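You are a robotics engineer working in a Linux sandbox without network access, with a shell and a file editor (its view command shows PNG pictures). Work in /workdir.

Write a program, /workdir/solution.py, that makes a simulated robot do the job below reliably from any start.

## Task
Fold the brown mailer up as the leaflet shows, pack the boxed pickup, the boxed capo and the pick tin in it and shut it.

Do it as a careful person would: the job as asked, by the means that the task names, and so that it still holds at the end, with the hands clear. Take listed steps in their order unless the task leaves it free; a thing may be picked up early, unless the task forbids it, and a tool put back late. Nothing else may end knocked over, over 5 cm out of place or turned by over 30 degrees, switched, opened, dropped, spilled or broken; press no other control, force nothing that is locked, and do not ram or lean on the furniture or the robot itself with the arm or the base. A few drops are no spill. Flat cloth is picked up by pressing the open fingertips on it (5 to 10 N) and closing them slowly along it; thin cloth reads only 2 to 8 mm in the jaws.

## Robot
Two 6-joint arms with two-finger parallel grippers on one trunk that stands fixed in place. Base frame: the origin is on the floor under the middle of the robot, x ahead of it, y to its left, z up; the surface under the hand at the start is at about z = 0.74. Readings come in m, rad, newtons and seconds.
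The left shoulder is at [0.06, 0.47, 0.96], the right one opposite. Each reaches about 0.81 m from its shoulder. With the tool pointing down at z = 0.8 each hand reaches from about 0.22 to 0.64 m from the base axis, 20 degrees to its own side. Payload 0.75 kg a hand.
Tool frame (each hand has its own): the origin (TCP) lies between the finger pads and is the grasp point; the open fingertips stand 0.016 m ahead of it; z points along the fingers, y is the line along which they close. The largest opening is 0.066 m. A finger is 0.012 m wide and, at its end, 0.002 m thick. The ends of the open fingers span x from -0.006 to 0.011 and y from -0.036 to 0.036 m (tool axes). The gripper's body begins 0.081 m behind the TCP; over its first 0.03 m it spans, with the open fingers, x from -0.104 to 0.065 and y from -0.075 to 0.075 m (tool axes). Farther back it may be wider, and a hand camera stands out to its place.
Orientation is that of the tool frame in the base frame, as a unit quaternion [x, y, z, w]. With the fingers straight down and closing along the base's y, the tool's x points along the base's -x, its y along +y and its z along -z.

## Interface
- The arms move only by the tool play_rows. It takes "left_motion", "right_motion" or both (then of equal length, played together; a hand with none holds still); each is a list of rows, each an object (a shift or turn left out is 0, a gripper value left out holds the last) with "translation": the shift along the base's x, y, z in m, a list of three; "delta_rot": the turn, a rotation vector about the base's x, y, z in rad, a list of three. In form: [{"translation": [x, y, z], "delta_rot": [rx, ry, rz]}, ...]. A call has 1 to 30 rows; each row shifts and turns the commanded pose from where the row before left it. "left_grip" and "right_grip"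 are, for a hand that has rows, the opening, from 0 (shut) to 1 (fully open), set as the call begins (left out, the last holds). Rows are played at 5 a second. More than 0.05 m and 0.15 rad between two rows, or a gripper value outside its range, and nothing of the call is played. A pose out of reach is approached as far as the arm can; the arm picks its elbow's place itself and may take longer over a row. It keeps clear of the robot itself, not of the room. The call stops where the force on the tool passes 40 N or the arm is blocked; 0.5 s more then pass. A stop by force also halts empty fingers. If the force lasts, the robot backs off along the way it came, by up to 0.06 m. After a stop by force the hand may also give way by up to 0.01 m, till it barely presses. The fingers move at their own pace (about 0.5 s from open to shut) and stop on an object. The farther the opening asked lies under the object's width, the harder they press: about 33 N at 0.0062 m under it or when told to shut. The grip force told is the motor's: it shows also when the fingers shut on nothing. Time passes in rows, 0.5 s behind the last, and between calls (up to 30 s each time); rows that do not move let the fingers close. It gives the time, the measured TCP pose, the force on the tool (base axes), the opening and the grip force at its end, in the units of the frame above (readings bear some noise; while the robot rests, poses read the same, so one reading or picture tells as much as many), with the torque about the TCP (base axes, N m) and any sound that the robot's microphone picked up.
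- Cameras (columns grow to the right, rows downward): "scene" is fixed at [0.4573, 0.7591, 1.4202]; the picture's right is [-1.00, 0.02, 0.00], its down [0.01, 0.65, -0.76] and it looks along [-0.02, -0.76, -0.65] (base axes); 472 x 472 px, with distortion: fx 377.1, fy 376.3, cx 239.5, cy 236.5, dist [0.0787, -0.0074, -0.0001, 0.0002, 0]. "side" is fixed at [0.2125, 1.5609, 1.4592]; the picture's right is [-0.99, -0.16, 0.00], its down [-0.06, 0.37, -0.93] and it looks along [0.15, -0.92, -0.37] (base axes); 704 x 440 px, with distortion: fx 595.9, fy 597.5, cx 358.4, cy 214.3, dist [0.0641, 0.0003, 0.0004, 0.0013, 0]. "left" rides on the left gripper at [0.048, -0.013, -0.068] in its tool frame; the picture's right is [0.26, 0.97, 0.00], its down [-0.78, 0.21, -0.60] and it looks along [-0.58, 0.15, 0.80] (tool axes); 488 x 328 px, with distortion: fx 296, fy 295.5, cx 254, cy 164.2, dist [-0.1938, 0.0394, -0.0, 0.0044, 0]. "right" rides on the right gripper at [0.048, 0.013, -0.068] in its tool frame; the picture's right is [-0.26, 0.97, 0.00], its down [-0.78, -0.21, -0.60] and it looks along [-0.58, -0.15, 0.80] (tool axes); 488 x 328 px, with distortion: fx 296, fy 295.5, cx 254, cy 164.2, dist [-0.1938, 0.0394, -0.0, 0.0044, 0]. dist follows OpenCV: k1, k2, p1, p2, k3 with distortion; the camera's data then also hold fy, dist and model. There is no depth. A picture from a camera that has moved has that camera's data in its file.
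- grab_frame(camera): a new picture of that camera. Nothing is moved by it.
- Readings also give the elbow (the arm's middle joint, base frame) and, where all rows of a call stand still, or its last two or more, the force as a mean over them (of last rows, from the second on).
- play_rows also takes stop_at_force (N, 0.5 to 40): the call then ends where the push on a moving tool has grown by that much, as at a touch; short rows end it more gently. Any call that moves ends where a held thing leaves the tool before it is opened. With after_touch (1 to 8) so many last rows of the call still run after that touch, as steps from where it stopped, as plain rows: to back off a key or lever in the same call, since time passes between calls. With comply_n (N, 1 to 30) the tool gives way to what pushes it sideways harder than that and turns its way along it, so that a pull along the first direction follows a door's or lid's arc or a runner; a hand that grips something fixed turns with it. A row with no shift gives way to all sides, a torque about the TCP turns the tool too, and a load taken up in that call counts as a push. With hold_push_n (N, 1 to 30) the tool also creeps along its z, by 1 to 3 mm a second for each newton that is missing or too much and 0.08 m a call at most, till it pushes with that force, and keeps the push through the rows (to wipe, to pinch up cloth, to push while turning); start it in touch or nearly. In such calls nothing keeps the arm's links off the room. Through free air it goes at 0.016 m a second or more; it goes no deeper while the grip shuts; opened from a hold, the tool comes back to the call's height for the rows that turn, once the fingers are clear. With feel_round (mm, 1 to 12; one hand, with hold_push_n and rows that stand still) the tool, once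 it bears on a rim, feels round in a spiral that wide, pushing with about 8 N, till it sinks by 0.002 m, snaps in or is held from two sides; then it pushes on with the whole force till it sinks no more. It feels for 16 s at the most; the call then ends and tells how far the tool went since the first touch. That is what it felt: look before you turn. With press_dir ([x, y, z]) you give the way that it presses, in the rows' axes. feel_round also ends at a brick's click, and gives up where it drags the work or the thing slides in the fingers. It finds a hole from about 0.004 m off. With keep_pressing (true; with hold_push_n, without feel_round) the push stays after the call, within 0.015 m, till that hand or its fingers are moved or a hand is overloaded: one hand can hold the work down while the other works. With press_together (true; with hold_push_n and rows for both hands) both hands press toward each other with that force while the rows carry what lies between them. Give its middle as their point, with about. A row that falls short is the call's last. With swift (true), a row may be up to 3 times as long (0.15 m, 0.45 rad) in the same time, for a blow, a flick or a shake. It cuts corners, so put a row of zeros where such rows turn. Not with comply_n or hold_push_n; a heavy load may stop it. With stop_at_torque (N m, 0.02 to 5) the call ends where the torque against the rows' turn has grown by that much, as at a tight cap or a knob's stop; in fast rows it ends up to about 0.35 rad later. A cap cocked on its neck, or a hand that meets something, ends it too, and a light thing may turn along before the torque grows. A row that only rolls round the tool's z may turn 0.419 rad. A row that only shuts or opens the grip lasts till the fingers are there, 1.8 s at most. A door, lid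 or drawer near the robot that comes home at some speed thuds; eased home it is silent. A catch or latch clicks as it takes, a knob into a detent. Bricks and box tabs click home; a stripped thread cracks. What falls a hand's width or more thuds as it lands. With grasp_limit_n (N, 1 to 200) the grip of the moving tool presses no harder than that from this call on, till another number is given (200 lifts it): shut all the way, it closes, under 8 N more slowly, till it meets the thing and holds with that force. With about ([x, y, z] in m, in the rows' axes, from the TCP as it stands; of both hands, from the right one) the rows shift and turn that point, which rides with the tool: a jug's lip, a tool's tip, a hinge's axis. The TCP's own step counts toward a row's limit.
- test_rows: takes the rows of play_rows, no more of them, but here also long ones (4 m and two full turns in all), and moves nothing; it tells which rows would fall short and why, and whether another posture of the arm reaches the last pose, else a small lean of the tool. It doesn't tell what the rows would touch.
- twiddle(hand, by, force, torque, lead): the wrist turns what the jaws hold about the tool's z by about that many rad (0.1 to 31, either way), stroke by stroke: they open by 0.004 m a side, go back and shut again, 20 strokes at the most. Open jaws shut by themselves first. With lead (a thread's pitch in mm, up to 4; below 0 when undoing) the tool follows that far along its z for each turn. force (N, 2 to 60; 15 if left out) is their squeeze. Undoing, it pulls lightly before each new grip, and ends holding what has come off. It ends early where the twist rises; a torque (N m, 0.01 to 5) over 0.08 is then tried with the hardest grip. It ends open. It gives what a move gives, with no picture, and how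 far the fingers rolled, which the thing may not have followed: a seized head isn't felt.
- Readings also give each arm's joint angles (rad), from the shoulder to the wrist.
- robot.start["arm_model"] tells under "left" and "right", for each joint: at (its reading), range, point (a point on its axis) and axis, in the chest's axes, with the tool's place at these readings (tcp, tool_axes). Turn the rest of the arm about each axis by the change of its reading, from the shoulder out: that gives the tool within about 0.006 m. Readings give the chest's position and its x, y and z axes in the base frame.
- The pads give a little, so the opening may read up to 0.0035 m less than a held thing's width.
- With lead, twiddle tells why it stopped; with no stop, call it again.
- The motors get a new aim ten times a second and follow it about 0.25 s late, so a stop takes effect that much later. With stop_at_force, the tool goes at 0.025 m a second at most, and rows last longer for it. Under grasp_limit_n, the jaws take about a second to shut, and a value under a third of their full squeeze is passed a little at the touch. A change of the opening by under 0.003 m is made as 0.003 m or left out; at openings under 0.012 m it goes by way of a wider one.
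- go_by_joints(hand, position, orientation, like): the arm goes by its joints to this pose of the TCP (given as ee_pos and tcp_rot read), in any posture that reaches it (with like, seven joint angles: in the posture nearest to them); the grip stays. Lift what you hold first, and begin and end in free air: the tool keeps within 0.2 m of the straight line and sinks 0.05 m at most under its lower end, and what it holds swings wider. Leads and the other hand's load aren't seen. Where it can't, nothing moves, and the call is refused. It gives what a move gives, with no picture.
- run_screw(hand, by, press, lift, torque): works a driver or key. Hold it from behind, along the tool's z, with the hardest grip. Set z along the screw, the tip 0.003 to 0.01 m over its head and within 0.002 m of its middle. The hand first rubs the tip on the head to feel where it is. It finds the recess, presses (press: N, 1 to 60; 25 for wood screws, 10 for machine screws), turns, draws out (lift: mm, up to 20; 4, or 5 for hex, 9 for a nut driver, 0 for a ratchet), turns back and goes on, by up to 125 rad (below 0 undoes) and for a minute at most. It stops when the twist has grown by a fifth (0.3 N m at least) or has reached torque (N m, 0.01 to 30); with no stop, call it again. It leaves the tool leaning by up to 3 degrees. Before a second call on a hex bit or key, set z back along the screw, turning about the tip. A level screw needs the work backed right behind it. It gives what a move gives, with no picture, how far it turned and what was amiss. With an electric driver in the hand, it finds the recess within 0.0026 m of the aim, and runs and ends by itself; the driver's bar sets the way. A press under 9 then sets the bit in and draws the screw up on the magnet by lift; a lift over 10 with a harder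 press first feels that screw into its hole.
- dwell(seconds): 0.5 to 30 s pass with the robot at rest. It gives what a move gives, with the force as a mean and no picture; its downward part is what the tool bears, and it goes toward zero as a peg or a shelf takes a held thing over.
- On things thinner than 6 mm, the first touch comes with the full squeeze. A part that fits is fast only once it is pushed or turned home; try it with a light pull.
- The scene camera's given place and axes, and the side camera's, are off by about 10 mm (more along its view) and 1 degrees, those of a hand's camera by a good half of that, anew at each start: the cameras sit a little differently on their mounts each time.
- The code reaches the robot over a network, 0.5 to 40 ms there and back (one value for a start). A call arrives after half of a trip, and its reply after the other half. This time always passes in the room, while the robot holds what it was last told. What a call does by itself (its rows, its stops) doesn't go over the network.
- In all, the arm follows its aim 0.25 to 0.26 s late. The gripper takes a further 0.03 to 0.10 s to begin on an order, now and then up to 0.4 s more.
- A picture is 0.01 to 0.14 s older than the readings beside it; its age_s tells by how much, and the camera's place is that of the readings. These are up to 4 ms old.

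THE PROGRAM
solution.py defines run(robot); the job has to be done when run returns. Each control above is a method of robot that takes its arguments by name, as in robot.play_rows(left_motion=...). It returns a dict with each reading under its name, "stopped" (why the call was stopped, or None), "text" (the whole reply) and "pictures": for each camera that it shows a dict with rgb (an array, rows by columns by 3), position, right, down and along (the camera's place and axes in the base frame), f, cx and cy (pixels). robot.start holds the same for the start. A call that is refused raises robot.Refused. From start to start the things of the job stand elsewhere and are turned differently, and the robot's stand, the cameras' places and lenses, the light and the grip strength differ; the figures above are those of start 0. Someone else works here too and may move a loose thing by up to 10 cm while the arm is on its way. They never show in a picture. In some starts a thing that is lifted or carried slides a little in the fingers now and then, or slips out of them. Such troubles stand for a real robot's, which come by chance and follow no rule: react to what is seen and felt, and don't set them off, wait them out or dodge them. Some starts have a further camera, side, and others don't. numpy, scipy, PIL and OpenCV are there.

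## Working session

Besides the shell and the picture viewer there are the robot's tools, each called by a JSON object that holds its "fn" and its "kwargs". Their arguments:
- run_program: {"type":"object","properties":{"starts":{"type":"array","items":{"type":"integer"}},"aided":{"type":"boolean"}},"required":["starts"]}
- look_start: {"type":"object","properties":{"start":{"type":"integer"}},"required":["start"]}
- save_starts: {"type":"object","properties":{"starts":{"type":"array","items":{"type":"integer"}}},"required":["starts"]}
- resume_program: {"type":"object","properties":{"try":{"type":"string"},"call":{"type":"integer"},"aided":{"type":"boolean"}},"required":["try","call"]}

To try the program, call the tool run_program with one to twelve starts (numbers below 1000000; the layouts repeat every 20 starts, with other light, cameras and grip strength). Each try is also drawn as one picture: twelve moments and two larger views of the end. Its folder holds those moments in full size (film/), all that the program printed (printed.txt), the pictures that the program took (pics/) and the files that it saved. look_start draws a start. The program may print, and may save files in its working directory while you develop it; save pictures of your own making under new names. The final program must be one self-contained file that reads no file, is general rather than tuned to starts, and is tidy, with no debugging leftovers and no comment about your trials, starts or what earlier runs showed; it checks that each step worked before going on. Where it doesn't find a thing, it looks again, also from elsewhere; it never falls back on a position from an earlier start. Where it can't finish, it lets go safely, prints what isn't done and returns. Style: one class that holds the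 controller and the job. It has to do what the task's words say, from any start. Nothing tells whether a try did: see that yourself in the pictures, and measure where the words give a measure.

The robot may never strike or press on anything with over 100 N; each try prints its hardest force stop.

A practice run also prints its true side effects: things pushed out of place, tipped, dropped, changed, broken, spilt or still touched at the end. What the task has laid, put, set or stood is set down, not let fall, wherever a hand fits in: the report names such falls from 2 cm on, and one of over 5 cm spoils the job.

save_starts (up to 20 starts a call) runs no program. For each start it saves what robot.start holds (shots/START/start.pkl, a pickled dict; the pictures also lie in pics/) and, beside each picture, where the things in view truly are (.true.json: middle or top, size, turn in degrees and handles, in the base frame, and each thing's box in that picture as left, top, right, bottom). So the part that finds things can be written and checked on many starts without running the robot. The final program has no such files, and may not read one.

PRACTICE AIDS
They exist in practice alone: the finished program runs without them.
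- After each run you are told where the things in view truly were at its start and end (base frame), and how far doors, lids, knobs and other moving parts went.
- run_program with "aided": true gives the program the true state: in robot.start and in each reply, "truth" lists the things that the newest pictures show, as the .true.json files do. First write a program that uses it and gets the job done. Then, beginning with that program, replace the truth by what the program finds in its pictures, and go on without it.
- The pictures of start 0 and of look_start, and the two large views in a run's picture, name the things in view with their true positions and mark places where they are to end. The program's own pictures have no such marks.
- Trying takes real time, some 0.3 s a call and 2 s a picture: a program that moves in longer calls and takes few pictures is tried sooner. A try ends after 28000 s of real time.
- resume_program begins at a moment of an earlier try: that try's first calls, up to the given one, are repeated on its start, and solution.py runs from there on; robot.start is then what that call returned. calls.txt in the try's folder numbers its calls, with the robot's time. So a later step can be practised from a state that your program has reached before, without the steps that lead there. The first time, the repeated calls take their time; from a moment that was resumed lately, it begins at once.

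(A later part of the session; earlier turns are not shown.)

```bash
cd /workdir; cat src/c_ops.py
```

```text
    # ---- holding and moving the mailer

    def touch_down(self, hand, pose, within=13):
        """Lower the hand past a pose until something holds it up; gives the pose where that is."""
        for depth in np.arange(-1, within, 1.3):
            before = self.tip(hand)[2, 3]
            self.move(hand, shift(-depth * UP) @ pose, step=3)
            above = self.tip(hand)[2, 3] - self.goal[hand][2, 3]
            if above > 1.5 and before - self.tip(hand)[2, 3] < 0.6:
                return shift(above * UP) @ self.goal[hand]
        raise Trouble(f'the {hand} hand touched nothing')

    def hold(self, hand, pose, force):
        """Press on the card with the shut fingertips."""
        self.travel(hand, shift(14 * UP) @ pose, grip=0)
        self.move(hand, self.touch_down(hand, shift(UP) @ pose, 20), push=-force * UP, least=3)

    def let_go(self, hand, grip=None, back=50):
        lift = 0 if hand in self.pinching else 8
        self.pinching.discard(hand)
        self.move(hand, shift(lift * UP) @ self.goal[hand], push=(0, 0, 0), grip=grip, least=2)
        self.move(hand, self.goal[hand] @ shift(0, 0, -back), step=15)

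    def on_panel(self, panel, grip, folds=None):
        """The pose of a hand that has this grip on a panel, with some folds changed."""
        return self.box @ panel_poses({**self.folds, **(folds or {})})[panel] @ grip

    def pinch(self, hand, pose, wide=46, back=40):
        self.travel(hand, pose @ shift(0, 0, -back), grip=wide)
        self.move(hand, pose, step=10)
        self.move(hand, grip=0, least=4)
        self.peek('pinch', hand)  #DEV
        if self.width(hand) < 0.8:
            raise Trouble(f'the {hand} hand missed the card')
        self.pinching.add(hand)

    def turn(self, hand, panel, fold, angle, step=7):
        """Change a fold with a hand that has pinched a panel."""
        grip = inverse(self.on_panel(panel, np.eye(4))) @ self.goal[hand]
        angles = np.linspace(self.folds[fold], angle, int(abs(angle - self.folds[fold]) / step) + 2)[1:]
        self.unsure.add(fold)
        self.move(hand, *(self.on_panel(panel, grip, {fold: a}) for a in angles), turn=7.5)
        self.folds[fold] = angle

    def slide(self, spot, pose_for):
        """Take the mailer to a spot with the hands that hold it; once it has walls, it keeps off the goods while it turns."""
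        start, spot = spot_of(self.box), np.array(spot)
        count = int(max(abs(spot - start) / (12, 12, 3))) + 1
        bow = Y * abs(spot - start)[2] / 4 * bool(self.folds['back'])
        boxes = [on_table(*(start + part * (spot - start) + np.sin(np.pi * part) * bow)) for part in np.arange(1, count + 1) / count]
        self.box = boxes[-1]
        self.move_hands({hand: [place(box) for box in boxes] for hand, place in pose_for.items()})

    def carry(self, hand, spot):
        grip = inverse(self.box) @ self.goal[hand]
        self.slide(spot, {hand: lambda box: box @ grip})

    def pitch(self, angle, about):
        """Tip the blank by its pinched ear, about a line across it."""
        self.move('left', self.box @ spin(X, angle, (0, about, 0)) @ inverse(self.box) @ self.goal['left'], step=4, least=2)

    def easy_pose(self, hand, point):
        """A pose at a point that leans toward the hand's shoulder as much as its reach needs."""
        x, y, _ = self.shoulder[hand] - point
        bearing = np.degrees(np.arctan2(y, x))
        return hand_pose(point, bearing, np.clip((np.hypot(x, y) - 490) / 5, 0, 48), bearing)

    def drag(self, spot):
        """Move the flat blank with the fingertips of both hands, set wide apart; or with those of one, if only one reaches it."""
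        ways = np.swapaxes(apply(on_table(*np.linspace(spot_of(self.box), spot, 3).T), DRAG_POINTS), 0, 1)
        reached = {hand: [way for way in ways if way[:, 0].min() > 238
                          and self.slack(hand, np.array([self.easy_pose(hand, point) for point in way])) > 0.06] for hand in HANDS}
        pairs = [dict(zip(HANDS, pair)) for pair in itertools.product(*reached.values()) if (pair[0] - pair[1])[:, 1].min() > 170]
        choices = pairs or [{hand: way} for hand in HANDS for way in reached[hand]]
        if not choices:
            raise Trouble('the blank is out of reach')
        middle, points = apply(self.box, (0, 50, 0)), {}
        chosen = min(choices, key=lambda choice: np.linalg.norm(np.mean([way[0] for way in choice.values()], 0) - middle)
                     + abs(np.ptp([way[0, 1] for way in choice.values()]) - 280))
        for hand, way in chosen.items():
            self.hold(hand, self.easy_pose(hand, way[0]), 7)
            points[hand] = apply(inverse(self.box), self.goal[hand][:3, 3])
        for hand, way in chosen.items():
            self.move(hand, push=3 * (way[1] - way[0]) / max(np.linalg.norm(way[1] - way[0]), 6) - 7 * UP)
        self.slide(spot, {hand: lambda box, hand=hand: self.easy_pose(hand, apply(box, points[hand])) for hand in points})
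        for hand in points:
            self.let_go(hand)

    # ---- folding a panel up from the table

    def close_lightly(self, hand, pose, force):
        """Make a small move while the jaws close with a light force, and wait until they are still."""
        before = self.width(hand)
        self.move(hand, pose, step=2, grip=20, squeeze=force)
        while before - self.width(hand) > 0.6:
            before = self.width(hand)
            self.wait(0.5)

    def catch_edge(self, hand, finger, length, enough):
        """Bend a flat panel past its springy range by the friction of one fingertip, which the jaws keep on its edge."""
        tilt = 7
        for attempt, force in enumerate((3.5, 4, 3)):
            outside = finger(0, length + 5, tilt, OPEN)
            self.travel(hand, shift(9 * UP) @ outside, height=15 if attempt else 90, grip=OPEN)
            self.box = shift(UP * (self.touch_down(hand, outside) - outside)[2, 3]) @ self.box
            low = finger(0, length, tilt, OPEN)
            for rise in np.arange(-1.5, 4.5, 0.8):
                self.close_lightly(hand, shift(rise * UP) @ low, force)
            width, lift = self.width(hand), 0
            off = self.goal[hand] @ inverse(finger(3, length, tilt, width))
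            for angle in np.arange(5.5, enough + 9, 2.5):
                before = self.width(hand)
                self.close_lightly(hand, shift(lift * UP) @ off @ finger(angle, length, tilt + max(0, angle - 20) / 3, width), force)
                lift = 0.6 * (self.goal[hand] - self.tip(hand))[2, 3] + 0.4 * lift
                self.line.append(f'{angle:.0f}:{self.now.get(self.watch, 0):.0f}/{self.width(hand):.0f}/{self.reading[hand + "_gripper_force"]:.0f}')  #DEV
                if self.width(hand) < (before - 2 if angle > enough else 24):
                    break
            self.move(hand, grip=OPEN, least=2)
            self.move(hand, finger(angle, length + 10, 15, OPEN), finger(10, length + 10, 15, OPEN), step=10)
            self.peek('caught', hand)  #DEV
            if angle > enough:
                return
        raise Trouble('the edge did not come up')

    def finger_at(self, panel, along, camera):
        """A function that puts the outer finger at an angle and a radius from a flat panel's crease."""
        _, point, way, _ = PANELS[panel]
        frame = shift(*np.add(point, along), 0) @ spin(UP, np.degrees(np.arctan2(way[1], way[0])))
        self.watch = panel  #DEV

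        def finger(angle, radius, tilt, width=36):
            place = spin(Y, -angle) @ shift(radius, 0, 0) @ spin(Y, angle + tilt)
            return self.box @ frame @ place @ shift(-width / 2, 0, 0) @ hand_pose((0, 0, 0), camera)

        return finger

    def push_over(self, hand, finger, length, top, tilt, lean, seconds, first=8):
        """Push a panel up from its raised edge and over to a top angle, so that it comes to rest upright."""
        self.move(hand, *(finger(angle, length, tilt) @ shift(0, 0, np.clip(0.6 * length * cos_sin(angle)[1] / cos_sin(tilt)[0], 7, 21))
                          for angle in np.linspace(first, 90 - tilt, 8)), step=2.5)
        self.peek('up', hand)  #DEV
        sweep = [finger(angle, length - 21, np.interp(angle, (90, 125), (tilt, lean))) for angle in np.linspace(95 - tilt, top - 4, 10)]
        self.move(hand, *sweep, step=7)
        self.peek('top', hand)  #DEV
        self.wait(seconds)
        self.move(hand, *sweep[::-1], shift(30 * UP) @ finger(65, length - 5, 24), step=12)
        self.peek('free', hand)  #DEV

    def fold_flat(self, hand, panel, along, length, camera, top, lean, seconds):
        finger = self.finger_at(panel, along, camera)
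        tilt, first = 8 if 'top' in panel else 24, np.clip(self.folds[panel] - 10, 0, 45)
        self.unsure.add(panel)
        if self.folds[panel] < 7:
            self.catch_edge(hand, finger, length, 37 if 'top' in panel else 22)
            self.move(hand, finger(5, length + 20, tilt), grip=36, step=8)
        else:
            self.travel(hand, finger(first + 5, length + 20, tilt), grip=36)
        self.move(hand, finger(first + 1.5, length + 5, tilt), step=4)
        self.push_over(hand, finger, length, top, tilt, lean, seconds, first + 8)
        self.folds[panel] = 96 if 'top' in panel else 91

    # ---- folding what stands

    def swing(self, hand, panel, grip, top, seconds, folds=None, rest=85):
        """Pinch a panel and fold it to a top angle, so that it comes to rest square."""
        self.pinch(hand, self.on_panel(panel, grip), wide=40)
        self.folds.update(folds or {})
        self.turn(hand, panel, panel, top)
        self.peek('top', hand)  #DEV
        self.wait(seconds)
        if self.width(hand) < 0.8 or np.linalg.norm((self.tip(hand) - self.goal[hand])[:3, 3]) > 20:
            raise Trouble(f'the {panel} did not fold')
        self.turn(hand, panel, panel, rest)
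        self.unsure.discard(panel)
        self.let_go(hand, 25)
        self.peek('free', hand)  #DEV

    def raise_outer(self, hand, slant):
        """Crease an outer wall by drawing its hooked inner wall inward."""
        side, panels = SIDE[hand], (hand + ' outer', hand + ' top')
        grip = grip_at(216 * side, 8, 90 + 90 * side, side) @ spin(Y, -slant)

        def poses(start, end):
            return [self.on_panel(hand + ' inner', grip, dict(zip(panels, angles))) for angles in np.linspace(start, end, 10)]

        way = poses([self.folds[panel] for panel in panels], (74, 36))
        self.pinch(hand, way[0])
        self.unsure |= set(panels)
        self.move(hand, *way[1:], push=-1.5 * side * self.box[:3, 0])
        self.peek('raised', hand)  #DEV
        self.wait(5)
        self.move(hand, *poses((74, 36), (42, 70))[1:], push=(0, 0, 0))
        self.let_go(hand, 40)
        self.folds.update(zip(panels, (36, 80)))

    def straddle(self, hand, slant, angle, tilt, radius, width):
        """Open jaws over a side wall, of which the outer finger bears on the wall."""
        side = SIDE[hand]
        wall = self.box @ shift(0, 2.2 * slant - 64, 0) @ spin(UP, 90 - 90 * side) @ shift(103.2, 0, CARD / 2) @ spin(Y, -angle)
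        touch = 69.2 if angle + tilt < 90 else radius
        return (wall @ shift(touch, 0, -CARD / 2) @ spin(Y, angle + tilt) @ shift(-width / 2, 0, radius - touch)
                @ hand_pose((0, 0, 0), -90 * side) @ spin(Y, -slant))

    def roll(self, hand, slant):
        first = self.folds[hand + ' outer']
        entry = self.straddle(hand, slant, first - 6, 55, 58, OPEN)
        self.travel(hand, entry @ shift(0, 0, -45), grip=OPEN)
        self.move(hand, entry, step=8)
        self.unsure |= {hand + ' outer', hand + ' top'}
        self.peek('straddle', hand)  #DEV
        self.move(hand, *(self.straddle(hand, slant, angle, np.interp(angle, (55, 90), (55, 42)), 55, OPEN)
                          for angle in np.linspace(first, 90, 10)), step=6, push=-2 * SIDE[hand] * self.box[:3, 0])
        self.peek('upright', hand)  #DEV
        for tilt, radius, width in ((22, 55, OPEN), (10, 55, 56), (3, 48, 48), (3, 38, 42), (3, 33, 32), (0, 31, 22)):
            self.move(hand, self.straddle(hand, slant, 90, tilt, radius, width), grip=width, step=4, turn=4)
        self.peek('rolled', hand)  #DEV
        self.latch(hand, self.straddle(hand, slant, 90, 0, 30, 14))
        self.folds.update({hand + ' outer': 90, hand + ' top': 90, hand + ' inner': 90})
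        self.unsure -= {hand + ' outer', hand + ' top'}

    def latch(self, hand, pose):
        """Squeeze the inner wall home in pulses, for its tabs drag on the floor; then wipe it down until they click."""
        self.clicks = 0
        rocked = spin(self.box[:3, 1], 7 * SIDE[hand], pose[:3, 3]) @ pose
        for _ in range(10):
            self.move(hand, pose, grip=0, least=3, push=(0, 0, 0))
            self.peek('shut', hand)  #DEV
            if self.width(hand) < 5:
                raise Trouble('the side wall is not in the jaws')
            if self.width(hand) < 9.5:
                break
            if self.width(hand) > 14:
                self.move(hand, rocked, turn=3)
                self.peek('rock', hand)  #DEV
            self.move(hand, grip=0, squeeze=5, least=3)
            self.move(hand, pose, turn=3)
            self.peek('light', hand)  #DEV
        else:
            raise Trouble('the inner wall did not come home')
        self.move(hand, grip=0, squeeze=5, least=4)
        height = self.tip(hand)[2, 3]
        for force in np.arange(4, 18, 1.5):
            self.move(hand, push=-force * UP, least=2)
            self.peek(f'f{force}', hand)  #DEV
            if height - self.tip(hand)[2, 3] > (5 if self.clicks else 12):
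                break
        self.move(hand, push=(0, 0, 0), least=2)
        self.move(hand, grip=0, least=2)
        self.pinching.add(hand)
        self.peek('latched', hand)  #DEV

    def hold_wall(self, hand):
        self.pinch(hand, self.straddle(hand, 33, 90, 0, 42, 10), wide=44, back=55)

    def hold_front(self, hand, x, slant):
        bearing = 90 - 90 * SIDE[hand]
        self.pinch(hand, self.box @ hand_pose((x * SIDE[hand], -60, 50), bearing, slant, bearing), wide=30, back=32)

    # ---- packing

    def goods_grip(self, item, width):
        """A slanted grip across a thing that lies at a pose, rolled only as far as the arm's reach makes necessary."""
        grips = {(camera, roll): item @ shift(0, 0, max(7, 3 + (width / 2 + 4) * abs(cos_sin(roll)[1]))) @ spin(X, roll)
                 @ hand_pose((0, 0, 0), camera, PACK_SLANT, camera + 180) for camera in (0, 180) for roll in range(-24, 25, 6)}
        slacks = {key: self.slack('right', np.array([grip, shift(35 * UP) @ grip])) for key, grip in grips.items()}
        return grips[max(grips, key=lambda key: min(slacks[key], 0.04) + slacks[key] / 1000 - abs(key[1]) / 5000)]

    def pick(self, name, item, size):
        grip = self.goods_grip(item, size[1])
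        self.travel('right', shift(40 * UP) @ grip, grip=OPEN)
        view = self.snap('right')
        if self.share_of(view, cv2.dilate(self.tinted(view, *GOODS[name][1]), np.ones((21, 21))),
                         apply(item, (BLOCK * size)[BLOCK[:, 2] > 0])) < 0.6:
            raise Trouble(f'the {name} is no longer there')
        rolled = abs(grip[2, 1]) > 0.15
        self.move('right', grip, step=8, grip=min(OPEN, size[1] + 12) if rolled else None)
        low = self.touch_down('right', shift(-3 * UP) @ grip, 20)
        if (low - grip)[2, 3] > 4:
            raise Trouble(f'something is in the way beside the {name}')
        self.move('right', shift((0 if rolled else 4.5) * UP) @ low)
        self.move('right', grip=0, squeeze=14, least=6)
        self.pinching.add('right')
        self.picked_at = low
        self.move('right', shift(25 * UP) @ grip, step=8)
        self.peek('picked', 'right')  #DEV
        self.check_held(name, size)

    def check_held(self, name, size):
        if abs(self.width('right') - size[1]) > 6:
            raise Trouble(f'the {name} is not in the hand')

    def set_down(self, pose):
        """Lower what the right hand holds until it stands, and leave it there."""
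        self.move('right', shift(6 * UP) @ pose, step=10)
        self.move('right', self.touch_down('right', pose))
        self.pinching.discard('right')
        self.picked_at = None
        self.move('right', grip=min(self.width('right') + 8, OPEN), least=2)
        self.peek('placed', 'right')  #DEV
        self.move('right', shift(85 * UP) @ self.goal['right'], step=12)

    def place(self, name, size):
        x = GOODS[name][2]
        grip = shift(x, 2, CARD + 7) @ spin(Y, -x / 7) @ hand_pose((0, 0, 0), 90, PACK_SLANT, -90)
        self.travel('right', shift(85 * UP) @ self.box @ grip, height=115)
        self.check_held(name, size)
        self.look('left')
        self.park('left')
        if not self.lies_at(PACK_SPOT, (25, 25, 8)):
            raise Trouble('the mailer has moved')
        self.move('right', shift(85 * UP) @ self.box @ grip, step=10)
        self.check_held(name, size)
        self.peek('over', 'right')  #DEV
        self.set_down(self.box @ grip)

    # ---- shutting

    def wing_pusher(self, hand, angle, slant=28):
        """Open jaws beside the standing lid, of which the front finger bears on a wing."""
        side = SIDE[hand]
        point = apply(panel_poses({**self.folds, hand + ' wing': angle})[hand + ' wing'], (140 * side, 192, -1))
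        return self.box @ hand_pose(point + (0, OPEN / 2, 0), 90 - 90 * side, 90 - slant, 90 - 90 * side)

    def fold_wing(self, hand):
        """Push a wing round with one finger, then squeeze it toward the lid, so that it comes to rest just past square."""
        sweep = [self.wing_pusher(hand, angle) for angle in np.linspace(-25, 120, 14)]
        self.travel(hand, sweep[0], height=170, grip=OPEN)
        self.unsure.add(hand + ' wing')
        self.move(hand, *sweep[1:], step=6)
        self.peek('swept', hand)  #DEV
        for width, deeper in ((44, 7), (26, 12), (14, 15)):
            self.move(hand, shift(-deeper * SIDE[hand] * self.box[:3, 0]) @ sweep[-1], grip=width, step=3)
        self.peek('top', hand)  #DEV
        self.wait(8)
        self.move(hand, *sweep[:7:-1], sweep[8] @ shift(0, 0, -45), grip=OPEN, step=8)
        self.folds[hand + ' wing'] = 95
        self.peek('free', hand)  #DEV

    def over_lid(self, point, tilt, finger, width):
        """Jaws across the lid's front crease, with the front (-1) or the rear (1) fingertip at a point."""
        return (self.box @ shift(point) @ spin(X, tilt) @ shift(0, -finger * width / 2, 0)
                @ hand_pose((0, 0, 0), 180, SHUT_SLANT, 180))

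    def lid_points(self, lid, tuck):
        poses = panel_poses({**self.folds, 'lid': lid, 'tuck': tuck})
        return apply(poses['tuck'], (-15, 289, 0)), apply(poses['lid'], (-15, 211, 0))

    def shut(self, hand):
        """Bow the lid by its tuck flap, squeeze the flap in behind the front wall, and press the lid home."""
        rest = self.folds['tuck']
        self.travel(hand, self.over_lid(self.lid_points(0, rest - 20)[0], 0, -1, 62), height=250, grip=62)
        self.unsure |= {'lid', 'tuck'}
        for lid, tuck, width in ((0, rest, 62), (5, 82, 62), (10, 99, 56), (18, 103, 46), (30, 108, 46), (42, 111, 46), (55, 112, 46), (68, 112, 46)):
            tilt = max(0, lid + tuck / 2 - 90)
            self.move(hand, self.over_lid(self.lid_points(lid, tuck)[0], tilt, -1, width), grip=width, step=4, turn=4)
            self.folds.update(lid=lid, tuck=tuck)
            self.peek(f'{lid},{tuck},{width:.0f}', hand)  #DEV
        for lid, tilt in ((70, 12), (80, 8), (91, 5)):
            self.move(hand, self.over_lid(self.lid_points(lid, 90)[1], tilt, 1, OPEN), grip=OPEN, step=4, turn=4)
            self.peek(f'{lid}', hand)  #DEV
        self.folds.update(lid=90, tuck=90)
        self.unsure.discard('tuck')
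        self.move(hand, push=-8 * UP, least=4)
        self.peek('pressed', hand)  #DEV
        self.wait(15)
        self.let_go(hand)
        self.peek('free', hand, 'side')  #DEV
```

```bash
cd /workdir; cat src/d_job.py; cat d2/devsub.py
```

```text
    # ---- the job

    def lies_at(self, spot, within=(10, 10, 3.5)):
        return (abs(spot_of(self.box) - spot) < within).all()

    def expect(self, hand, panel, least):
        """Look whether a panel stands at the angle that it should have reached."""
        self.unsure.add(panel)
        self.look(hand)
        if self.folds[panel] < least:
            raise Trouble(f'the {panel} panel stands at {self.folds[panel]:.0f} degrees')

    def hold_ear(self, grip):
        """Take the mailer by its left back ear; if it has tipped back, set its floor down."""
        if 'left' not in self.pinching:
            self.pinch('left', self.on_panel('left back ear', grip))
            if self.folds['floor'] > 3:
                self.turn('left', 'left back ear', 'floor', 0)

    def bring(self, hand, spot):
        """Carry the mailer to a spot with the hand that pinches it, and look with the other."""
        for _ in range(3):
            if not self.lies_at(spot, (5, 5, 2)):
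                self.park(OTHER[hand])
                self.carry(hand, spot)
            self.look(OTHER[hand])
            if self.lies_at(spot, (7, 7, 2.5)):
                return
        if not self.lies_at(spot, (14, 14, 5)):
            raise Trouble('the mailer does not come along')

    def bring_by_ear(self, grip, spot):
        if not self.lies_at(spot):
            self.hold_ear(grip)
            self.bring('left', spot)

    def bring_by_wall(self, spot):
        if 'right' not in self.pinching:
            self.hold_wall('right')
        self.bring('right', spot)

    def lay_out(self, spot, within):
        """Bring the blank to where both hands reach its flaps."""
        for _ in range(6):
            if self.lies_at(spot, within):
                return
            if self.folds['left back ear'] > 60:
                self.hold_ear(LOW_EAR_GRIP)
                self.bring('left', spot)
                self.let_go('left', 30)
            else:
                self.drag(spot)
            self.park('right')
            self.look('left')
        if not self.lies_at(spot, (18, 18, 6)):
            raise Trouble('the blank does not slide')

    def survey(self):
        self.calibrate(4)
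        self.lay_out(FLAT_SPOT, (11, 11, 4))
        self.park('right')
        self.calibrate(7)

    def fold_up(self, hand, panel, holder, *how):
        """Fold a flap up from the table, while the other hand holds the blank down."""
        self.lay_out(HOOK_SPOT if 'top' in panel else FLAT_SPOT, (15, 15, 5))
        self.park(hand)
        self.hold(OTHER[hand], self.box @ holder, 13)
        self.look(hand)
        if np.linalg.norm((self.box @ holder - self.goal[OTHER[hand]])[:2, 3]) > 14:
            raise Trouble('the blank has moved')
        self.fold_flat(hand, panel, *how)
        self.expect(hand, panel, 78)
        self.let_go(OTHER[hand])

    def left_back_ear(self):
        self.fold_up('left', 'left back ear', hand_pose((75, 92, CARD), 0, 30, 0), (0, 92), 58.5, 90, 153, 24, 15)

    def right_back_ear(self):
        self.fold_up('right', 'right back ear', hand_pose((-45, 92, CARD), 270, 18, 240), (0, 92), 58.5, -90, 155, 33, 15)

    def left_hook(self):
        self.fold_up('left', 'left top', hand_pose((60, 0, CARD), 0, 30, 0), (0, 0), 74, 90, 170, 20, 5)

    def right_hook(self):
        self.fold_up('right', 'right top', hand_pose((-40, 0, CARD), 270, 20, 150), (0, 0), 74, -90, 170, 25, 5)

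    def front_wall(self):
        """Lift the blank by its ear for a finger to go under the front wall; then hold the floor down and fold."""
        finger, first = self.finger_at('front', (40, 0), -90), np.clip(self.folds['front'], 0, 45)
        self.park('right')
        self.hold_ear(LOW_EAR_GRIP)
        if spot_of(self.box)[2] < TURNING_SPOT[2] - 10:
            self.pitch(7, -131)
            self.carry('left', TURNING_SPOT)
            self.carry('left', FRONT_SPOT)
            self.pitch(-7, -131)
            self.peek('turned', 'left')  #DEV
        self.bring('left', FRONT_SPOT)
        self.pitch(-6.5, 210)
        under = finger(first + 6, 55, 45, OPEN)
        self.travel('right', under @ shift(0, 0, -45), grip=OPEN)
        self.move('right', under, step=5)
        self.peek('under', 'right')  #DEV
        self.pitch(3.5, 210)
        self.let_go('left', 30)
        self.hold('left', self.box @ hand_pose((40, 28, CARD + 3), 180, 40, 100), 15)
        self.peek('held', 'right')  #DEV
        self.unsure.add('front')
        self.box = self.box @ shift(0, 3, 0)
        self.move('right', finger(first + 18, 69.1, 42) @ shift(0, 0, 17), grip=36, least=4)
        self.push_over('right', finger, 69.1, 162, 42, 42, 15, first + 20)
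        self.folds.update({'front': 80, 'left front ear': -12, 'right front ear': -12})
        self.expect('right', 'front', 68)
        self.let_go('left')

    def raise_back(self, top):
        """Fold the half raised back wall further by its pinched ear; bearing down on it keeps the mailer in place."""
        self.move('left', push=-10 * UP, least=2)
        self.turn('left', 'left back ear', 'back', top, step=4)
        self.peek('back up', 'left')  #DEV

    def back_wall(self):
        """Crease the back wall. At first the right fingertips stand before the front wall, or the mailer would slide along."""
        self.park('right')
        self.hold_ear(MIDDLE_EAR_GRIP)
        self.bring('left', BACK_SPOT)
        stop = self.box @ hand_pose((-65, -67, 7), -90, 42, -50)
        self.travel('right', stop @ shift(0, 0, -35), grip=0)
        self.move('right', stop, step=8)
        self.move('left', push=-3 * UP)
        self.turn('left', 'left back ear', 'back', 56, step=4)
        self.peek('half', 'left', 'right')  #DEV
        self.let_go('right', back=80)
        self.park('right')
        self.raise_back(86)
        self.expect('right', 'back', 70)
        self.move('left', push=(0, 0, 0), least=2)
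        self.turn('left', 'left back ear', 'back', 46)

    def right_front_ear(self):
        self.park('right')
        self.hold_ear(MIDDLE_EAR_GRIP)
        self.bring('left', RIGHT_EAR_SPOT)
        self.swing('right', 'right front ear', grip_at(139, -106, 80, 1), 152, 8, {'front': 84})

    def crease_outer(self, hand, slant):
        if self.folds[hand + ' outer'] < 22:
            self.raise_outer(hand, slant)
            self.expect(hand, hand + ' outer', 22)

    def right_side(self):
        """Roll the right wall over both ears. The lid leans back a little at first, or its wing would bar the inner wall."""
        self.bring_by_ear(MIDDLE_EAR_GRIP, RIGHT_WALL_SPOT)
        if 'left' in self.pinching:
            self.let_go('left', 30)
            self.unsure |= {'floor', 'back'}
            self.look('right')
        self.hold_ear(HIGH_EAR_GRIP)
        self.raise_back(86)
        self.expect('right', 'back', 74)
        self.turn('left', 'left back ear', 'back', 85)
        self.crease_outer('right', 45)
        self.raise_back(91)
        self.roll('right', 35)
        self.folds['back'] = 90
        self.unsure.discard('back')
        self.let_go('left', 30, 80)

    def left_front_ear(self):
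        self.bring_by_wall(LEFT_EAR_SPOT)
        self.swing('left', 'left front ear', grip_at(-139, -106, 98, 1), 152, 8, {'front': 86})

    def left_side(self):
        self.bring_by_wall(LEFT_WALL_SPOT)
        self.crease_outer('left', 35)
        self.roll('left', 27)
        for hand in HANDS:
            self.let_go(hand, 30, 70)
        self.park('left')
        self.look('right')

    def pack(self, name):
        if not self.lies_at(PACK_SPOT):
            self.bring_by_wall(PACK_SPOT)
            self.let_go('right', 30, 70)
        self.park('left')
        item, size = self.find_good(name)
        self.pick(name, item, size)
        self.place(name, size)
        place = self.box @ shift(GOODS[name][2], 0, CARD) @ spin(UP, 90)
        top = apply(place, (BLOCK * size * (0.6, 0.6, 1))[BLOCK[:, 2] > 0])
        view = self.peer(top, (200, 300))
        self.noted_good(view, name, [])  #DEV
        if self.share_of(view, cv2.dilate(self.tinted(view, *GOODS[name][1]), np.ones((15, 15))), top) < 0.5:
            raise Trouble(f'the {name} is not in its place')

    def tuck_flap(self):
        self.look('right')
        if not self.lies_at(SHUT_SPOT):
            self.bring_by_wall(SHUT_SPOT)
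            self.let_go('right', 30, 60)
        self.steady('right')
        self.swing('left', 'tuck', grip_at(-68, 288, -20, 1), 112, 5, rest=58)
        self.expect('left', 'tuck', 40)

    def steady(self, hand):
        """Hold the mailer by its front wall, and look with the other hand."""
        if hand not in self.pinching:
            self.park(OTHER[hand])
            self.hold_front(hand, *{'left': (-5, 18), 'right': (25, 28)}[hand])
            self.move(hand, push=-5 * UP, least=2)
            self.look(OTHER[hand])

    def wing(self, hand):
        self.steady(OTHER[hand])
        self.fold_wing(hand)
        self.expect(hand, hand + ' wing', 86)
        self.let_go(OTHER[hand], 30, 32)

    def lid(self):
        self.park('right')
        self.unsure.add('lid')
        self.look('left')
        self.shut('left')
        self.expect('left', 'lid', 85)

    def steps(self):
        return {
            'finding the blank': self.survey,
            'folding the left back ear': self.left_back_ear,
            'folding the right back ear': self.right_back_ear,
            'creasing the left side wall': self.left_hook,
            'creasing the right side wall': self.right_hook,
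            'folding the front wall': self.front_wall,
            'creasing the back wall': self.back_wall,
            'folding the right front ear': self.right_front_ear,
            'rolling the right side wall': self.right_side,
            'folding the left front ear': self.left_front_ear,
            'rolling the left side wall': self.left_side,
            **{f'packing the {name}': functools.partial(self.pack, name) for name in GOODS},
            'folding the tuck flap': self.tuck_flap,
            'folding the left wing': functools.partial(self.wing, 'left'),
            'folding the right wing': functools.partial(self.wing, 'right'),
            'shutting the lid': self.lid}

    def clear_hands(self):
        """Put back what the right hand carries, let go of the mailer and take both hands out of the way."""
        if self.picked_at is not None and self.width('right') > 12:
            self.travel('right', shift(40 * UP) @ self.picked_at, height=115)
            self.set_down(self.picked_at)
        self.picked_at = None
        for hand in HANDS:
            if self.goal[hand][2, 3] < TABLE + 260:
                self.let_go(hand, min(self.width(hand) + 24, OPEN), 40)
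        for hand in HANDS:
            self.park(hand)
        if self.folds['right inner'] < 45 and ('back' in self.unsure or self.folds['back'] > 4):
            self.unsure |= {'floor', 'back'}

    def succeeds(self, what, step):
        """Do a step; after a failure, see how things lie and try it again."""
        for attempt in range(TRIES):
            try:
                if attempt:
                    self.clear_hands()
                    if step != self.survey:
                        self.look('left')
                step()
                return True
            except (Trouble, self.robot.Refused) as trouble:
                print(f'Trouble in {what}: {trouble}.')
                self.troubled(trouble)  #DEV
        return False

    def run(self):
        for hand in HANDS:
            self.go_home(hand)
        left = self.steps()
        for what, step in self.steps().items():
            if not self.succeeds(what, step):
                break
            del left[what]
        self.succeeds('taking the hands away', self.clear_hands)
        print('Not done: ' + ', '.join(left) + '.' if left else 'The mailer is folded, packed and shut.')


def run(robot):
    MailerPacker(robot).run()


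import time, glob, pickle, sys, traceback
np.set_printoptions(precision=1, suppress=True, linewidth=200)
SHORT = {'front wall': 'front', 'back wall': 'back', 'lid': 'lid', 'tuck flap': 'tuck'}
for _s in HANDS:
    SHORT.update({f'{_s} {a}': f'{_s} {b}' for a, b in (('front ear', 'front ear'), ('back ear', 'back ear'), ('lid wing', 'wing'),
                  ('outer wall', 'outer'), ('wall top', 'top'), ('inner wall', 'inner'))})
def brief(n): return ''.join(w[0] for w in n.split()).upper() if ' ' in n else n[0].upper()
class Dev(MailerPacker):
    def begin(s):
        s.log = []; s.n = 0; s.truth = {}; s.now = {}; s.line = []; s.take(s.robot.start)
    def take(s, r):
        for t in r.get('truth') or []:
            s.truth[t['name']] = t
            if 'now' in t and t['name'][13:] in SHORT: s.now[SHORT[t['name'][13:]]] = t['now']
    def call(s, control, **k):
        r = super().call(control, **k); s.n += 1; s.take(r)
        e = {a: b for a, b in r.items() if a not in ('pictures', 'text')}
        e.update(control=control, goal=dict(s.goal), box=s.box, folds=dict(s.folds), n=s.n, errors=dict(s.errors), sent=dict(s.sent), where=[f.name for f in traceback.extract_stack()[:-1] if 'solution' in f.filename][1:])
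        if control == 'grab_frame': e['pic'] = (k['camera'], dict(r['pictures'][k['camera']], rgb=cv2.imencode('.png', r['pictures'][k['camera']]['rgb'])[1]))
        for w in ('click', 'thud', 'crack'):
            if w in r.get('text', ''): print('SOUND', s.n, [l for l in r['text'].split('\n') if w in l][0][-90:])
        s.log.append(e); return r
    gauge = np.eye(4)
    def true_box(s, g=1):
        m = s.truth.get('brown mailer')
        if not m: return s.box
        return (s.gauge if g else np.eye(4)) @ on_table(m['centre'][0] * 1000, m['centre'][1] * 1000, m['yaw'])
    def trace(s, hand):
        p = apply(inverse(s.box), s.tip(hand)[:3, 3]); s.line.append(f'{p[2]:.1f}/{s.width(hand):.0f}')
    def peek(s, tag, *cams):
        if s.line: print('   ', ' '.join(s.line[i] for i in range(len(s.line)) if i % 3 == 0 or i == len(s.line) - 1)); s.line = []
        old = getattr(s, 'old', {})
        for c in cams:
            s.call('grab_frame', camera=c); s.log[-1]['tag'] = tag
        m = s.truth.get('brown mailer', {'tilt': 0}); d = spot_of(inverse(s.box) @ s.true_box())
        t = ' '.join(f'{brief(k)}={v:.0f}' for k, v in s.now.items() if abs(v - old.get(k, 0)) > 1.5)
        s.old = dict(s.now)
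        h = ''.join(f" w{s.width(c):.1f} e{(s.box[:3,:3].T @ (s.tip(c) - s.goal[c])[:3, 3]).round()}" for c in cams if c in HANDS)
        print(f"{s.n} {tag}: box{d.round()}{' tilt%d' % m['tilt'] if m['tilt'] else ''} {t}{h}")
    def locate(s, tag='at', *cams):
        s.peek(tag, *(cams or ['scene'])); s.box = s.true_box(); s.folds.update(s.now)
    def true_spot(s): return spot_of(s.true_box()) if 'brown mailer' in s.truth else np.zeros(3)
    def noted(s, views, found, unsure=()):
        v = views[-1]; st = found[0] if found else s.belief()
        s.log[-1].setdefault('noted', []).append(dict(belief=s.belief(), state={k: x for k, x in st.items() if isinstance(k, str)}, shake=st.get(v['key']), ok=bool(found), n=len(views), unsure=unsure, arm=v['arm'].astype(np.float32), now=dict(s.now), true=s.true_spot()))
        if not found: print(s.n, 'LOST', v['hand'], len(views), s.true_spot() - st['spot']); return
        a = s.agreement([v], st); d = found[1]
        print(f"{s.n} look {v['hand'][0]}{len(views)} {len(a)}:{a.mean():.2f} e{st['spot'] - s.true_spot()} d{d['spot'].max():.1f}", ' '.join(f"{brief(p)}={st[p][0]:.0f}({s.now.get(p, 0):.0f})~{d[p][0]:.0f}" for p in PANELS if p in d and (p in unsure or abs(st[p][0] - s.now.get(p, 0)) > 6)))
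    def noted_good(s, view, name, found):
        t = s.truth.get(name); s.log[-1]['good'] = name, found
        if t and found:
            off, pose, size = min(found, key=lambda one: one[0]); e = spot_of(inverse(s.gauge) @ pose) - (t['centre'][0] * 1000, t['centre'][1] * 1000, t['yaw']); e[2] = (e[2] + 90) % 180 - 90
            print(s.n, 'good', name, len(found), f'off {off:.1f} z {pose[2, 3]:.0f}', size, 'e', e)
        elif t: print(s.n, 'no fit', name, 'in box', spot_of(inverse(s.true_box(0)) @ on_table(t['centre'][0] * 1000, t['centre'][1] * 1000, t['yaw'])), t['centre'][2], t['tilt'])
    def calibrated(s, views, fingers, state, doubt, shakes):
        k = np.r_[[57.3] * 6, 1, 1, 1, [57.3] * 3]
        s.gauge = on_table(*state['spot']) @ inverse(s.true_box(0))
        print('CAL', state['spot'] - spot_of(s.true_box(0)), 'shakes', np.round(shakes).astype(int), 'agree', min(s.agreement([v], state).mean() for v in views).round(2), [f'{len(a)}:{a.mean():.2f}' for v in fingers for a in [s.agreement([v], state)]])
        for v in fingers: print('   ', v['hand'], state[v['hand']] * k)
    def look(s, hand):
        unsure = set(s.unsure)
        try: super().look(hand); lost = False
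        except Trouble as e:
            if not (HELP and s.truth and 'seen' in str(e)): raise
            lost = True; s.unsure.clear()
        if not s.truth: return
        now = dict(s.now)
        for h in HANDS:
            if s.folds[h + ' inner'] < 45: now[h + ' top'] = now.get(h + ' top', 0) + now.get(h + ' inner', 0); now[h + ' inner'] = 0
        now['floor'] = s.truth['brown mailer']['tilt'] if now.get('back', 0) > 20 else 0
        bad = {p: round(now[p]) for p in now if abs(now[p] - s.folds[p]) > (12 if p in unsure else 22) and not (p == 'floor' and now[p] < 12)}
        if lost or bad or (now['floor'] < 3 and not s.lies_at(s.true_spot(), (8, 8, 3))):
            for p in (print, say): p('WRONG', s.n, lost, bad, {p: round(s.folds[p]) for p in bad}, (spot_of(s.box) - s.true_spot()).round())
            if HELP: s.box = s.true_box(); s.folds.update(bad)
    def find_good(s, name, last=None):
        try: found = super().find_good(name, last)
        except Trouble:
            if not (HELP and s.truth): raise
            found = None
        t = s.truth.get(name)
        if t:
            true = s.gauge @ shift(BOARD * UP) @ on_table(t['centre'][0] * 1000, t['centre'][1] * 1000, t['yaw'])
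            if not found or np.linalg.norm((found[0] - true)[:2, 3]) > 10:
                for p in (print, say): p('WRONG', s.n, name, found and spot_of(found[0]) - spot_of(true))
                if HELP: found = true, GOODS[name][0]
        return found
    def troubled(s, e):
        for p in (print, say): p('TROUBLE', s.n, e, [f.name for f in traceback.extract_tb(e.__traceback__)][1:5])
        s.peek('trouble', 'scene', 'left', 'right')
    def check(s, name):
        s.wait(.5)
        pickle.dump({k: v for k, v in s.__dict__.items() if k not in ('robot', 'log')}, open(f'ck_{name}.pkl', 'wb'))
        print('CHECK', name, s.n, f"t={s.reading['clock']:.0f}", spot_of(s.box).round(), ' '.join(f'{brief(k)}={v:.0f}' for k, v in s.now.items() if abs(v) > 1.5))
def run(robot):
    global print, say
    out = open('out.txt', 'w'); say = print; print = functools.partial(say, file=out, flush=True)
    d = Dev.__new__(Dev); todo = None; ck = RESUME and pickle.load(open(glob.glob(f'/workdir/runs/{RESUME[0]}*/ck_{RESUME[1]}.pkl')[0], 'rb'))
    if ck:
        d.__dict__.update(dict(unsure=set(), picked_at=None, adrift=set())); d.__dict__.update(ck); d.robot = robot; d.log = []; robot.start = dict(robot.start, pictures=d.start0['pictures'])
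    else:
        d.__init__(robot); d.begin(); d.start0 = robot.start
        for h in HANDS: d.go_home(h)
    done = ''
    try:
        for i, (what, step) in enumerate(d.steps().items()):
            if (ck and i <= RESUME[1]) or i > UNTIL: continue
            if not d.succeeds(what, step): break
            d.check(i); done = what
        if UNTIL > 16: d.clear_hands(); d.peek('end', 'scene')
    finally:
        say('last done:', done, f'cpu {time.process_time():.0f}')
        pickle.dump(dict(log=d.log, mount=d.mount, start=d.start0), open('log.pkl', 'wb'))
HELP = True; RESUME = None; UNTIL = 99; TRIES = 3
```

```bash
cd /workdir; cat src/b_arm.py
```

```text
class MailerPacker:
    """The controller of both arms, and the job."""

    def __init__(self, robot):
        self.robot = robot
        self.reading = robot.start
        self.shoulder, self.links, self.limits = {}, {}, {}
        for hand in HANDS:
            self.read_arm_model(hand, robot.start['arm_model'][hand])
        self.mount = {hand: inverse(self.read_pose(hand)) @ camera_of(robot.start['pictures'][hand]) for hand in HANDS}
        self.errors = {hand: np.zeros(12) for hand in HANDS}
        self.push = {hand: np.zeros(3) for hand in HANDS}
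        self.sent, self.goal, self.aim, self.lag = {}, {}, {}, {}
        self.pinching, self.adrift, self.unsure = set(), set(), set()
        self.clicks, self.picked_at = 0, None
        self.blind = {hand: 1.0 * (brightness_of(robot.start['pictures'][hand]['rgb']) < 0.42) for hand in HANDS}
        self.table_tint = np.zeros(2)
        self.random = np.random.default_rng(0)
        self.box = on_table(*FLAT_SPOT)
        self.folds = dict.fromkeys(PANELS, 0.0)

    # ---- kinematics

    def read_arm_model(self, hand, model):
        chest = np.array(self.reading['chest position']) * 1000
        points = np.array(model['point']) * 1000 + chest
        tcp = np.array(model['tcp']) * 1000 + chest
        self.shoulder[hand] = points[1]
        self.links[hand] = np.linalg.norm([points[3] - points[1], points[5] - points[3], tcp - points[5]], axis=1)
        tool = Rotation.from_matrix(np.transpose(model['tool_axes'])).as_matrix()
        zero = self.joints(hand, pose_of(tool, tcp) @ TCP_TO_TIP) - np.delete(model['at'], 2)
        self.limits[hand] = np.delete(model['range'], 2, axis=0) + (zero * [0, 1, 1, 0, 0, 0])[:, None]

    def joints(self, hand, pose):
        """The joint angles for poses of the fingertips; the elbow's is negative out of reach."""
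        upper, fore, tool = self.links[hand]
        wrist = (pose @ inverse(TCP_TO_TIP))[..., :3, 3] - tool * pose[..., :3, 2] - self.shoulder[hand]
        far = np.linalg.norm(wrist, axis=-1)
        bend = np.arccos(np.clip((far ** 2 - upper ** 2 - fore ** 2) / (2 * upper * fore), -1, 1))
        waist = np.arctan2(wrist[..., 1], wrist[..., 0])
        dip = -np.arcsin(wrist[..., 2] / far) - np.arctan2(fore * np.sin(bend), upper + fore * np.cos(bend))
        forearm = spin(UP, np.degrees(waist)) @ spin(Y, np.degrees(dip + bend))
        m = np.swapaxes(forearm[..., :3, :3], -1, -2) @ pose[..., :3, :3] @ WRIST_TO_TOOL.T
        return np.stack([waist, dip, bend - np.maximum(0, far - upper - fore) / 100,
                         np.arctan2(m[..., 1, 0], -m[..., 2, 0]), np.arccos(np.clip(m[..., 0, 0], -1, 1)),
                         np.arctan2(m[..., 0, 1], m[..., 0, 2])], -1)

    def chain(self, hand, joints):
        """The pose of the fingertips, and each joint's axis and place."""
        rot, place, axes, places = np.eye(3), self.shoulder[hand], [], []
        upper, fore, tool = self.links[hand]
        for axis, angle, length in zip((UP, Y, Y, X, Y, X), joints, (0, upper, fore, 0, 0, tool)):
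            axes.append(rot @ axis)
            places.append(place)
            rot = rot @ cv2.Rodrigues(axis * angle)[0]
            place = place + length * rot[:, 0]
        return pose_of(rot @ WRIST_TO_TOOL, place) @ TCP_TO_TIP, np.array(axes), np.array(places)

    def slack(self, hand, poses):
        """How much room (about in rad) a run of poses leaves to the arm's limits and to its platform."""
        q = self.joints(hand, poses)
        q[..., 5] = np.unwrap(q[..., 5], axis=-1)
        low, high = self.limits[hand].T
        corners = apply(poses, GRIPPER_CORNERS)
        platform = np.maximum(corners[..., 0] - PLATFORM_EDGE, corners[..., 2] - PLATFORM_TOP).min(-1)
        return np.min([high[1] - q[..., 1], (q[..., 2] - 0.25) / 2, high[2] - q[..., 2], 2.4 - abs(q[..., 3]),
                       high[4] - q[..., 4], q[..., 4] - 0.1, high[5] - abs(q[..., 5]), (platform - 12) / 200],
                      axis=(0, -1))

    # ---- readings

    def read_pose(self, hand):
        rot = Rotation.from_quat(self.reading[hand + '_tcp_rot']).as_matrix()
        return pose_of(rot, np.array(self.reading[hand + '_ee_pos']) * 1000) @ TCP_TO_TIP

    def read_joints(self, hand):
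        return self.joints(hand, self.read_pose(hand))

    def tip(self, hand):
        """Where the fingertips truly are."""
        return self.chain(hand, self.read_joints(hand) + self.errors[hand][:6])[0]

    def width(self, hand):
        return self.reading[hand + '_gripper_width'] * 1000

    def call(self, control, **arguments):
        reply = getattr(self.robot, control)(**arguments)
        if 'left_ee_pos' in reply:
            self.reading = reply
        self.clicks += reply['text'].count('click')
        return reply

    def wait(self, seconds):
        self.call('dwell', seconds=seconds)

    # ---- motion

    def give(self, hand, joints):
        """Each joint's sag, the band in which its friction holds it, and its lever on the fingertips."""
        pose, axes, places = self.chain(hand, joints)
        weight = np.cross(axes, pose[:3, 3] - 116 * pose[:3, 2] - places)[:, 2]
        band = JOINT_FRICTION + SHOULDER_FRICTION * abs(weight) * np.eye(6)[1]
        return weight * JOINT_SAG, band, np.cross(axes, pose[:3, 3] - places)

    def resume(self, hand, sent=None):
        """Take up control of a hand from where it stands; after a stop, the robot has aimed it to stay there."""
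        joints = self.read_joints(hand)
        sag, band, _ = self.give(hand, joints)
        sent = self.chain(hand, joints + sag)[0] if sent is None else sent
        self.sent[hand], self.goal[hand], self.aim[hand] = sent, self.tip(hand), joints
        self.push[hand] = np.zeros(3)
        self.lag[hand] = np.clip((self.joints(hand, sent) - joints - sag) / band, -1, 1)

    def order(self, hand, pose, push):
        """The pose to send, so that the soft arm comes to a pose and pushes there with a force."""
        joints = self.joints(hand, pose) - self.errors[hand][:6]
        sag, band, levers = self.give(hand, joints)
        aim = joints + levers @ push / JOINT_STIFFNESS
        self.lag[hand] = np.clip(self.lag[hand] + (aim - self.aim[hand]) / 0.0012, -1, 1)
        self.goal[hand], self.aim[hand], self.push[hand] = pose, aim, push
        return self.chain(hand, aim + sag + band * self.lag[hand])[0]

    def rows_to(self, hand, pose, count):
        a, b = self.sent[hand] @ inverse(TCP_TO_TIP), pose @ inverse(TCP_TO_TIP)
        self.sent[hand] = pose
        return [{'translation': ((b - a)[:3, 3] / count / 1000).tolist(),
                 'delta_rot': (turn_between(a, b) / count).tolist()}] * count

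    def steps_between(self, a, b, step, turn):
        return int(np.ceil(max(np.linalg.norm((b - a)[:3, 3]) / step,
                               np.degrees(np.linalg.norm(turn_between(a, b))) / turn, 1e-6)))

    def move_hands(self, ways, step=25, turn=6, push=None, grip=None, squeeze=None, least=1):
        """Lead one hand or both through poses, of which each has as many; a push grows along the first leg."""
        plan = [{hand: (self.goal[hand], self.push[hand]) for hand in ways}]
        for leg in zip(*ways.values()):
            begin = plan[-1]
            count = max(least, *(self.steps_between(begin[hand][0], pose, step, turn) for hand, pose in zip(ways, leg)))
            for part in np.arange(1, count + 1) / count:
                plan.append({})
                for hand, pose in zip(ways, leg):
                    start, force = begin[hand]
                    pose = blend(start, pose, part)
                    if self.slack(hand, pose[None]) < BEYOND_REACH:
                        raise Trouble(f'the {hand} hand cannot reach {pose[:3, 3].round()}')
                    plan[-1][hand] = pose, force if push is None else force + part * (np.asarray(push, float) - force)
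        jaws = {} if grip is None else {'grasp_limit_n': squeeze or 200, **{hand + '_grip': grip / OPEN for hand in ways}}
        self.play(plan[1:], jaws)

    def play(self, plan, jaws, tries=4):
        """Play a list of poses and pushes. Card that only brushes past the jaws does not end it."""
        rows, places = {hand: [] for hand in plan[0]}, []
        for place, targets in enumerate(plan):
            orders = {hand: self.order(hand, *target) for hand, target in targets.items()}
            split = max(self.steps_between(self.sent[hand], pose, 46, 8.4) for hand, pose in orders.items())
            places += [place] * split
            for hand, pose in orders.items():
                rows[hand] += self.rows_to(hand, pose, split)
        for first in range(0, len(places), 30):
            motions = {hand + '_motion': rows[hand][first:first + 30] for hand in rows}
            stopped = self.call('play_rows', **motions, **jaws)['stopped']
            if stopped:
                pressing = {hand: (self.goal[hand], self.push[hand]) for hand in HANDS if hand not in rows and self.push[hand].any()}
                for hand in HANDS:
                    self.resume(hand)
                    self.adrift.add(hand)
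                row = re.search(r'row (\d+).*left the tool', stopped)
                if not row or not tries or self.pinching & set(rows):
                    raise Trouble(f'the arm was stopped: {stopped}')
                for hand, (pose, push) in pressing.items():
                    self.move(hand, pose, push=push, least=2)
                return self.play(plan[places[min(first + int(row[1]), len(places)) - 1]:], jaws, tries - 1)

    def move(self, hand, *way, **how):
        self.move_hands({hand: way or [self.goal[hand]]}, **how)

    def anchor(self, hand, pose, **how):
        """Send a pose outright, so that it is known exactly what the robot aims at."""
        tcp = pose @ inverse(TCP_TO_TIP)
        self.call('go_by_joints', hand=hand, position=(tcp[:3, 3] / 1000).tolist(),
                  orientation=Rotation.from_matrix(tcp[:3, :3]).as_quat().tolist(), **how)
        self.resume(hand, pose)
        self.adrift.discard(hand)

    def go_home(self, hand):
        self.anchor(hand, hand_pose((330, -300 * SIDE[hand], 950), 180))

    def raised(self, hand, pose, height):
        """A pose over the given one that the arm can take, leaning more toward its shoulder if it must."""
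        high = shift(UP * max(0, TABLE + height - pose[2, 3])) @ pose
        axis = np.cross(UP, self.shoulder[hand] - high[:3, 3])
        tries = np.array([spin(axis, angle, high[:3, 3]) @ high for angle in (0, 5, -5, 10, -10, 15, 20, 30, 40)])
        return tries[np.argmax(np.minimum(self.slack(hand, tries[:, None]), 0.06))]

    def route(self, hand, a, b, end):
        """Poses from here to an end by way of two others, turning the wrist the way that its joints allow."""
        qa, qb = self.joints(hand, a), self.joints(hand, b)
        count = max(int(abs(qb - qa).max() / 0.12) + 1, self.steps_between(a, b, 40, 90))
        across = [self.raised(hand, pose_of(self.chain(hand, qa + part * (qb - qa))[0][:3, :3], blend(a, b, part)[:3, 3]), 0)
                  for part in np.arange(1, count + 1) / count]
        return np.array([blend(self.goal[hand], a, part) for part in (0, 0.3, 0.6, 1)] + across
                        + [blend(b, end, part) for part in (0.4, 0.7, 1)])

    def arm_points(self, hand, pose, width):
        """Points spread over a gripper at a pose, and over its forearm."""
        _, _, places = self.chain(hand, self.joints(hand, pose))
        forearm = np.linspace(places[2], places[4], 20)[:, None] + 28 * np.vstack([np.eye(3), -np.eye(3)])
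        return np.vstack([apply(pose, gripper_points(width)), forearm.reshape(-1, 3)])

    def card_points(self, **folds):
        poses = panel_poses({**self.folds, **folds})
        return np.vstack([apply(self.box @ poses[name], points) for name, points in PANEL_POINTS.items()])

    def obstacles(self, hand):
        """The standing panels of the mailer, and the other arm."""
        card, other = self.card_points(), OTHER[hand]
        return cKDTree(np.vstack([card[card[:, 2] > TABLE + 12], self.arm_points(other, self.goal[other], self.width(other))]))

    def crowding(self, hand, poses, obstacles, width):
        """How much nearer to things and to the arm's limits a route comes than its two ends make necessary."""
        points = apply(poses, gripper_points(width))
        room = np.minimum(obstacles.query(points, distance_upper_bound=CLEARANCE)[0].min(1), CLEARANCE)
        room = np.minimum(room, points[:, :len(GRIPPER_BODY), 2].min(1) - TABLE)
        gone = np.cumsum(np.r_[0, np.linalg.norm(np.diff(points[:, 0], axis=0), axis=1)]) / 4
        short = 0
        for have, enough in ((room, CLEARANCE), (self.slack(hand, poses[:, None]) * 250, 12)):
            need = np.minimum(np.minimum(have[0] + gone, have[-1] + gone[-1] - gone), enough)
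            short += (np.maximum(need - have - 2, 0) ** 2).sum()
        return short

    def travel(self, hand, pose, height=110, grip=None):
        """Go up, across and down to a pose, by a way round the mailer and the other hand."""
        corners = self.raised(hand, self.goal[hand], height), self.raised(hand, pose, height)
        obstacles, width = self.obstacles(hand), max(self.width(hand), grip or 0)
        random, detour, least = np.random.default_rng(0), np.zeros((2, 6)), np.inf
        trial = detour
        for _ in range(160):
            trial[:, 2] = np.maximum(trial[:, 2], 0)
            poses = self.route(hand, *(pose_of(Rotation.from_rotvec(by[3:] / 200).as_matrix() @ corner[:3, :3], corner[:3, 3] + by[:3])
                                       for corner, by in zip(corners, trial)), pose)
            crowding = self.crowding(hand, poses, obstacles, width)
            if crowding + (trial ** 2).sum() / 2000 < least:
                least, detour, way = crowding + (trial ** 2).sum() / 2000, trial, poses
                if crowding < 4:
                    break
            trial = detour + random.normal(0, random.choice((12, 30)), (2, 6)) * (random.random((2, 6)) < 0.5)
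        self.move(hand, *way[1:-3], step=40, turn=7.5, push=(0, 0, 0))
        if hand in self.adrift and not self.pinching and not self.push[OTHER[hand]].any() and self.slack(hand, self.sent[hand][None]) > 0.05:
            self.anchor(hand, self.sent[hand], like=list(self.reading[hand + '_joint angles']))
        self.move(hand, pose, step=30, grip=grip)

    def park(self, hand):
        y = max(330, self.box[1, 3] + 270) if hand == 'left' else -280
        self.travel(hand, hand_pose((350, y, 930), 180), height=150)
```

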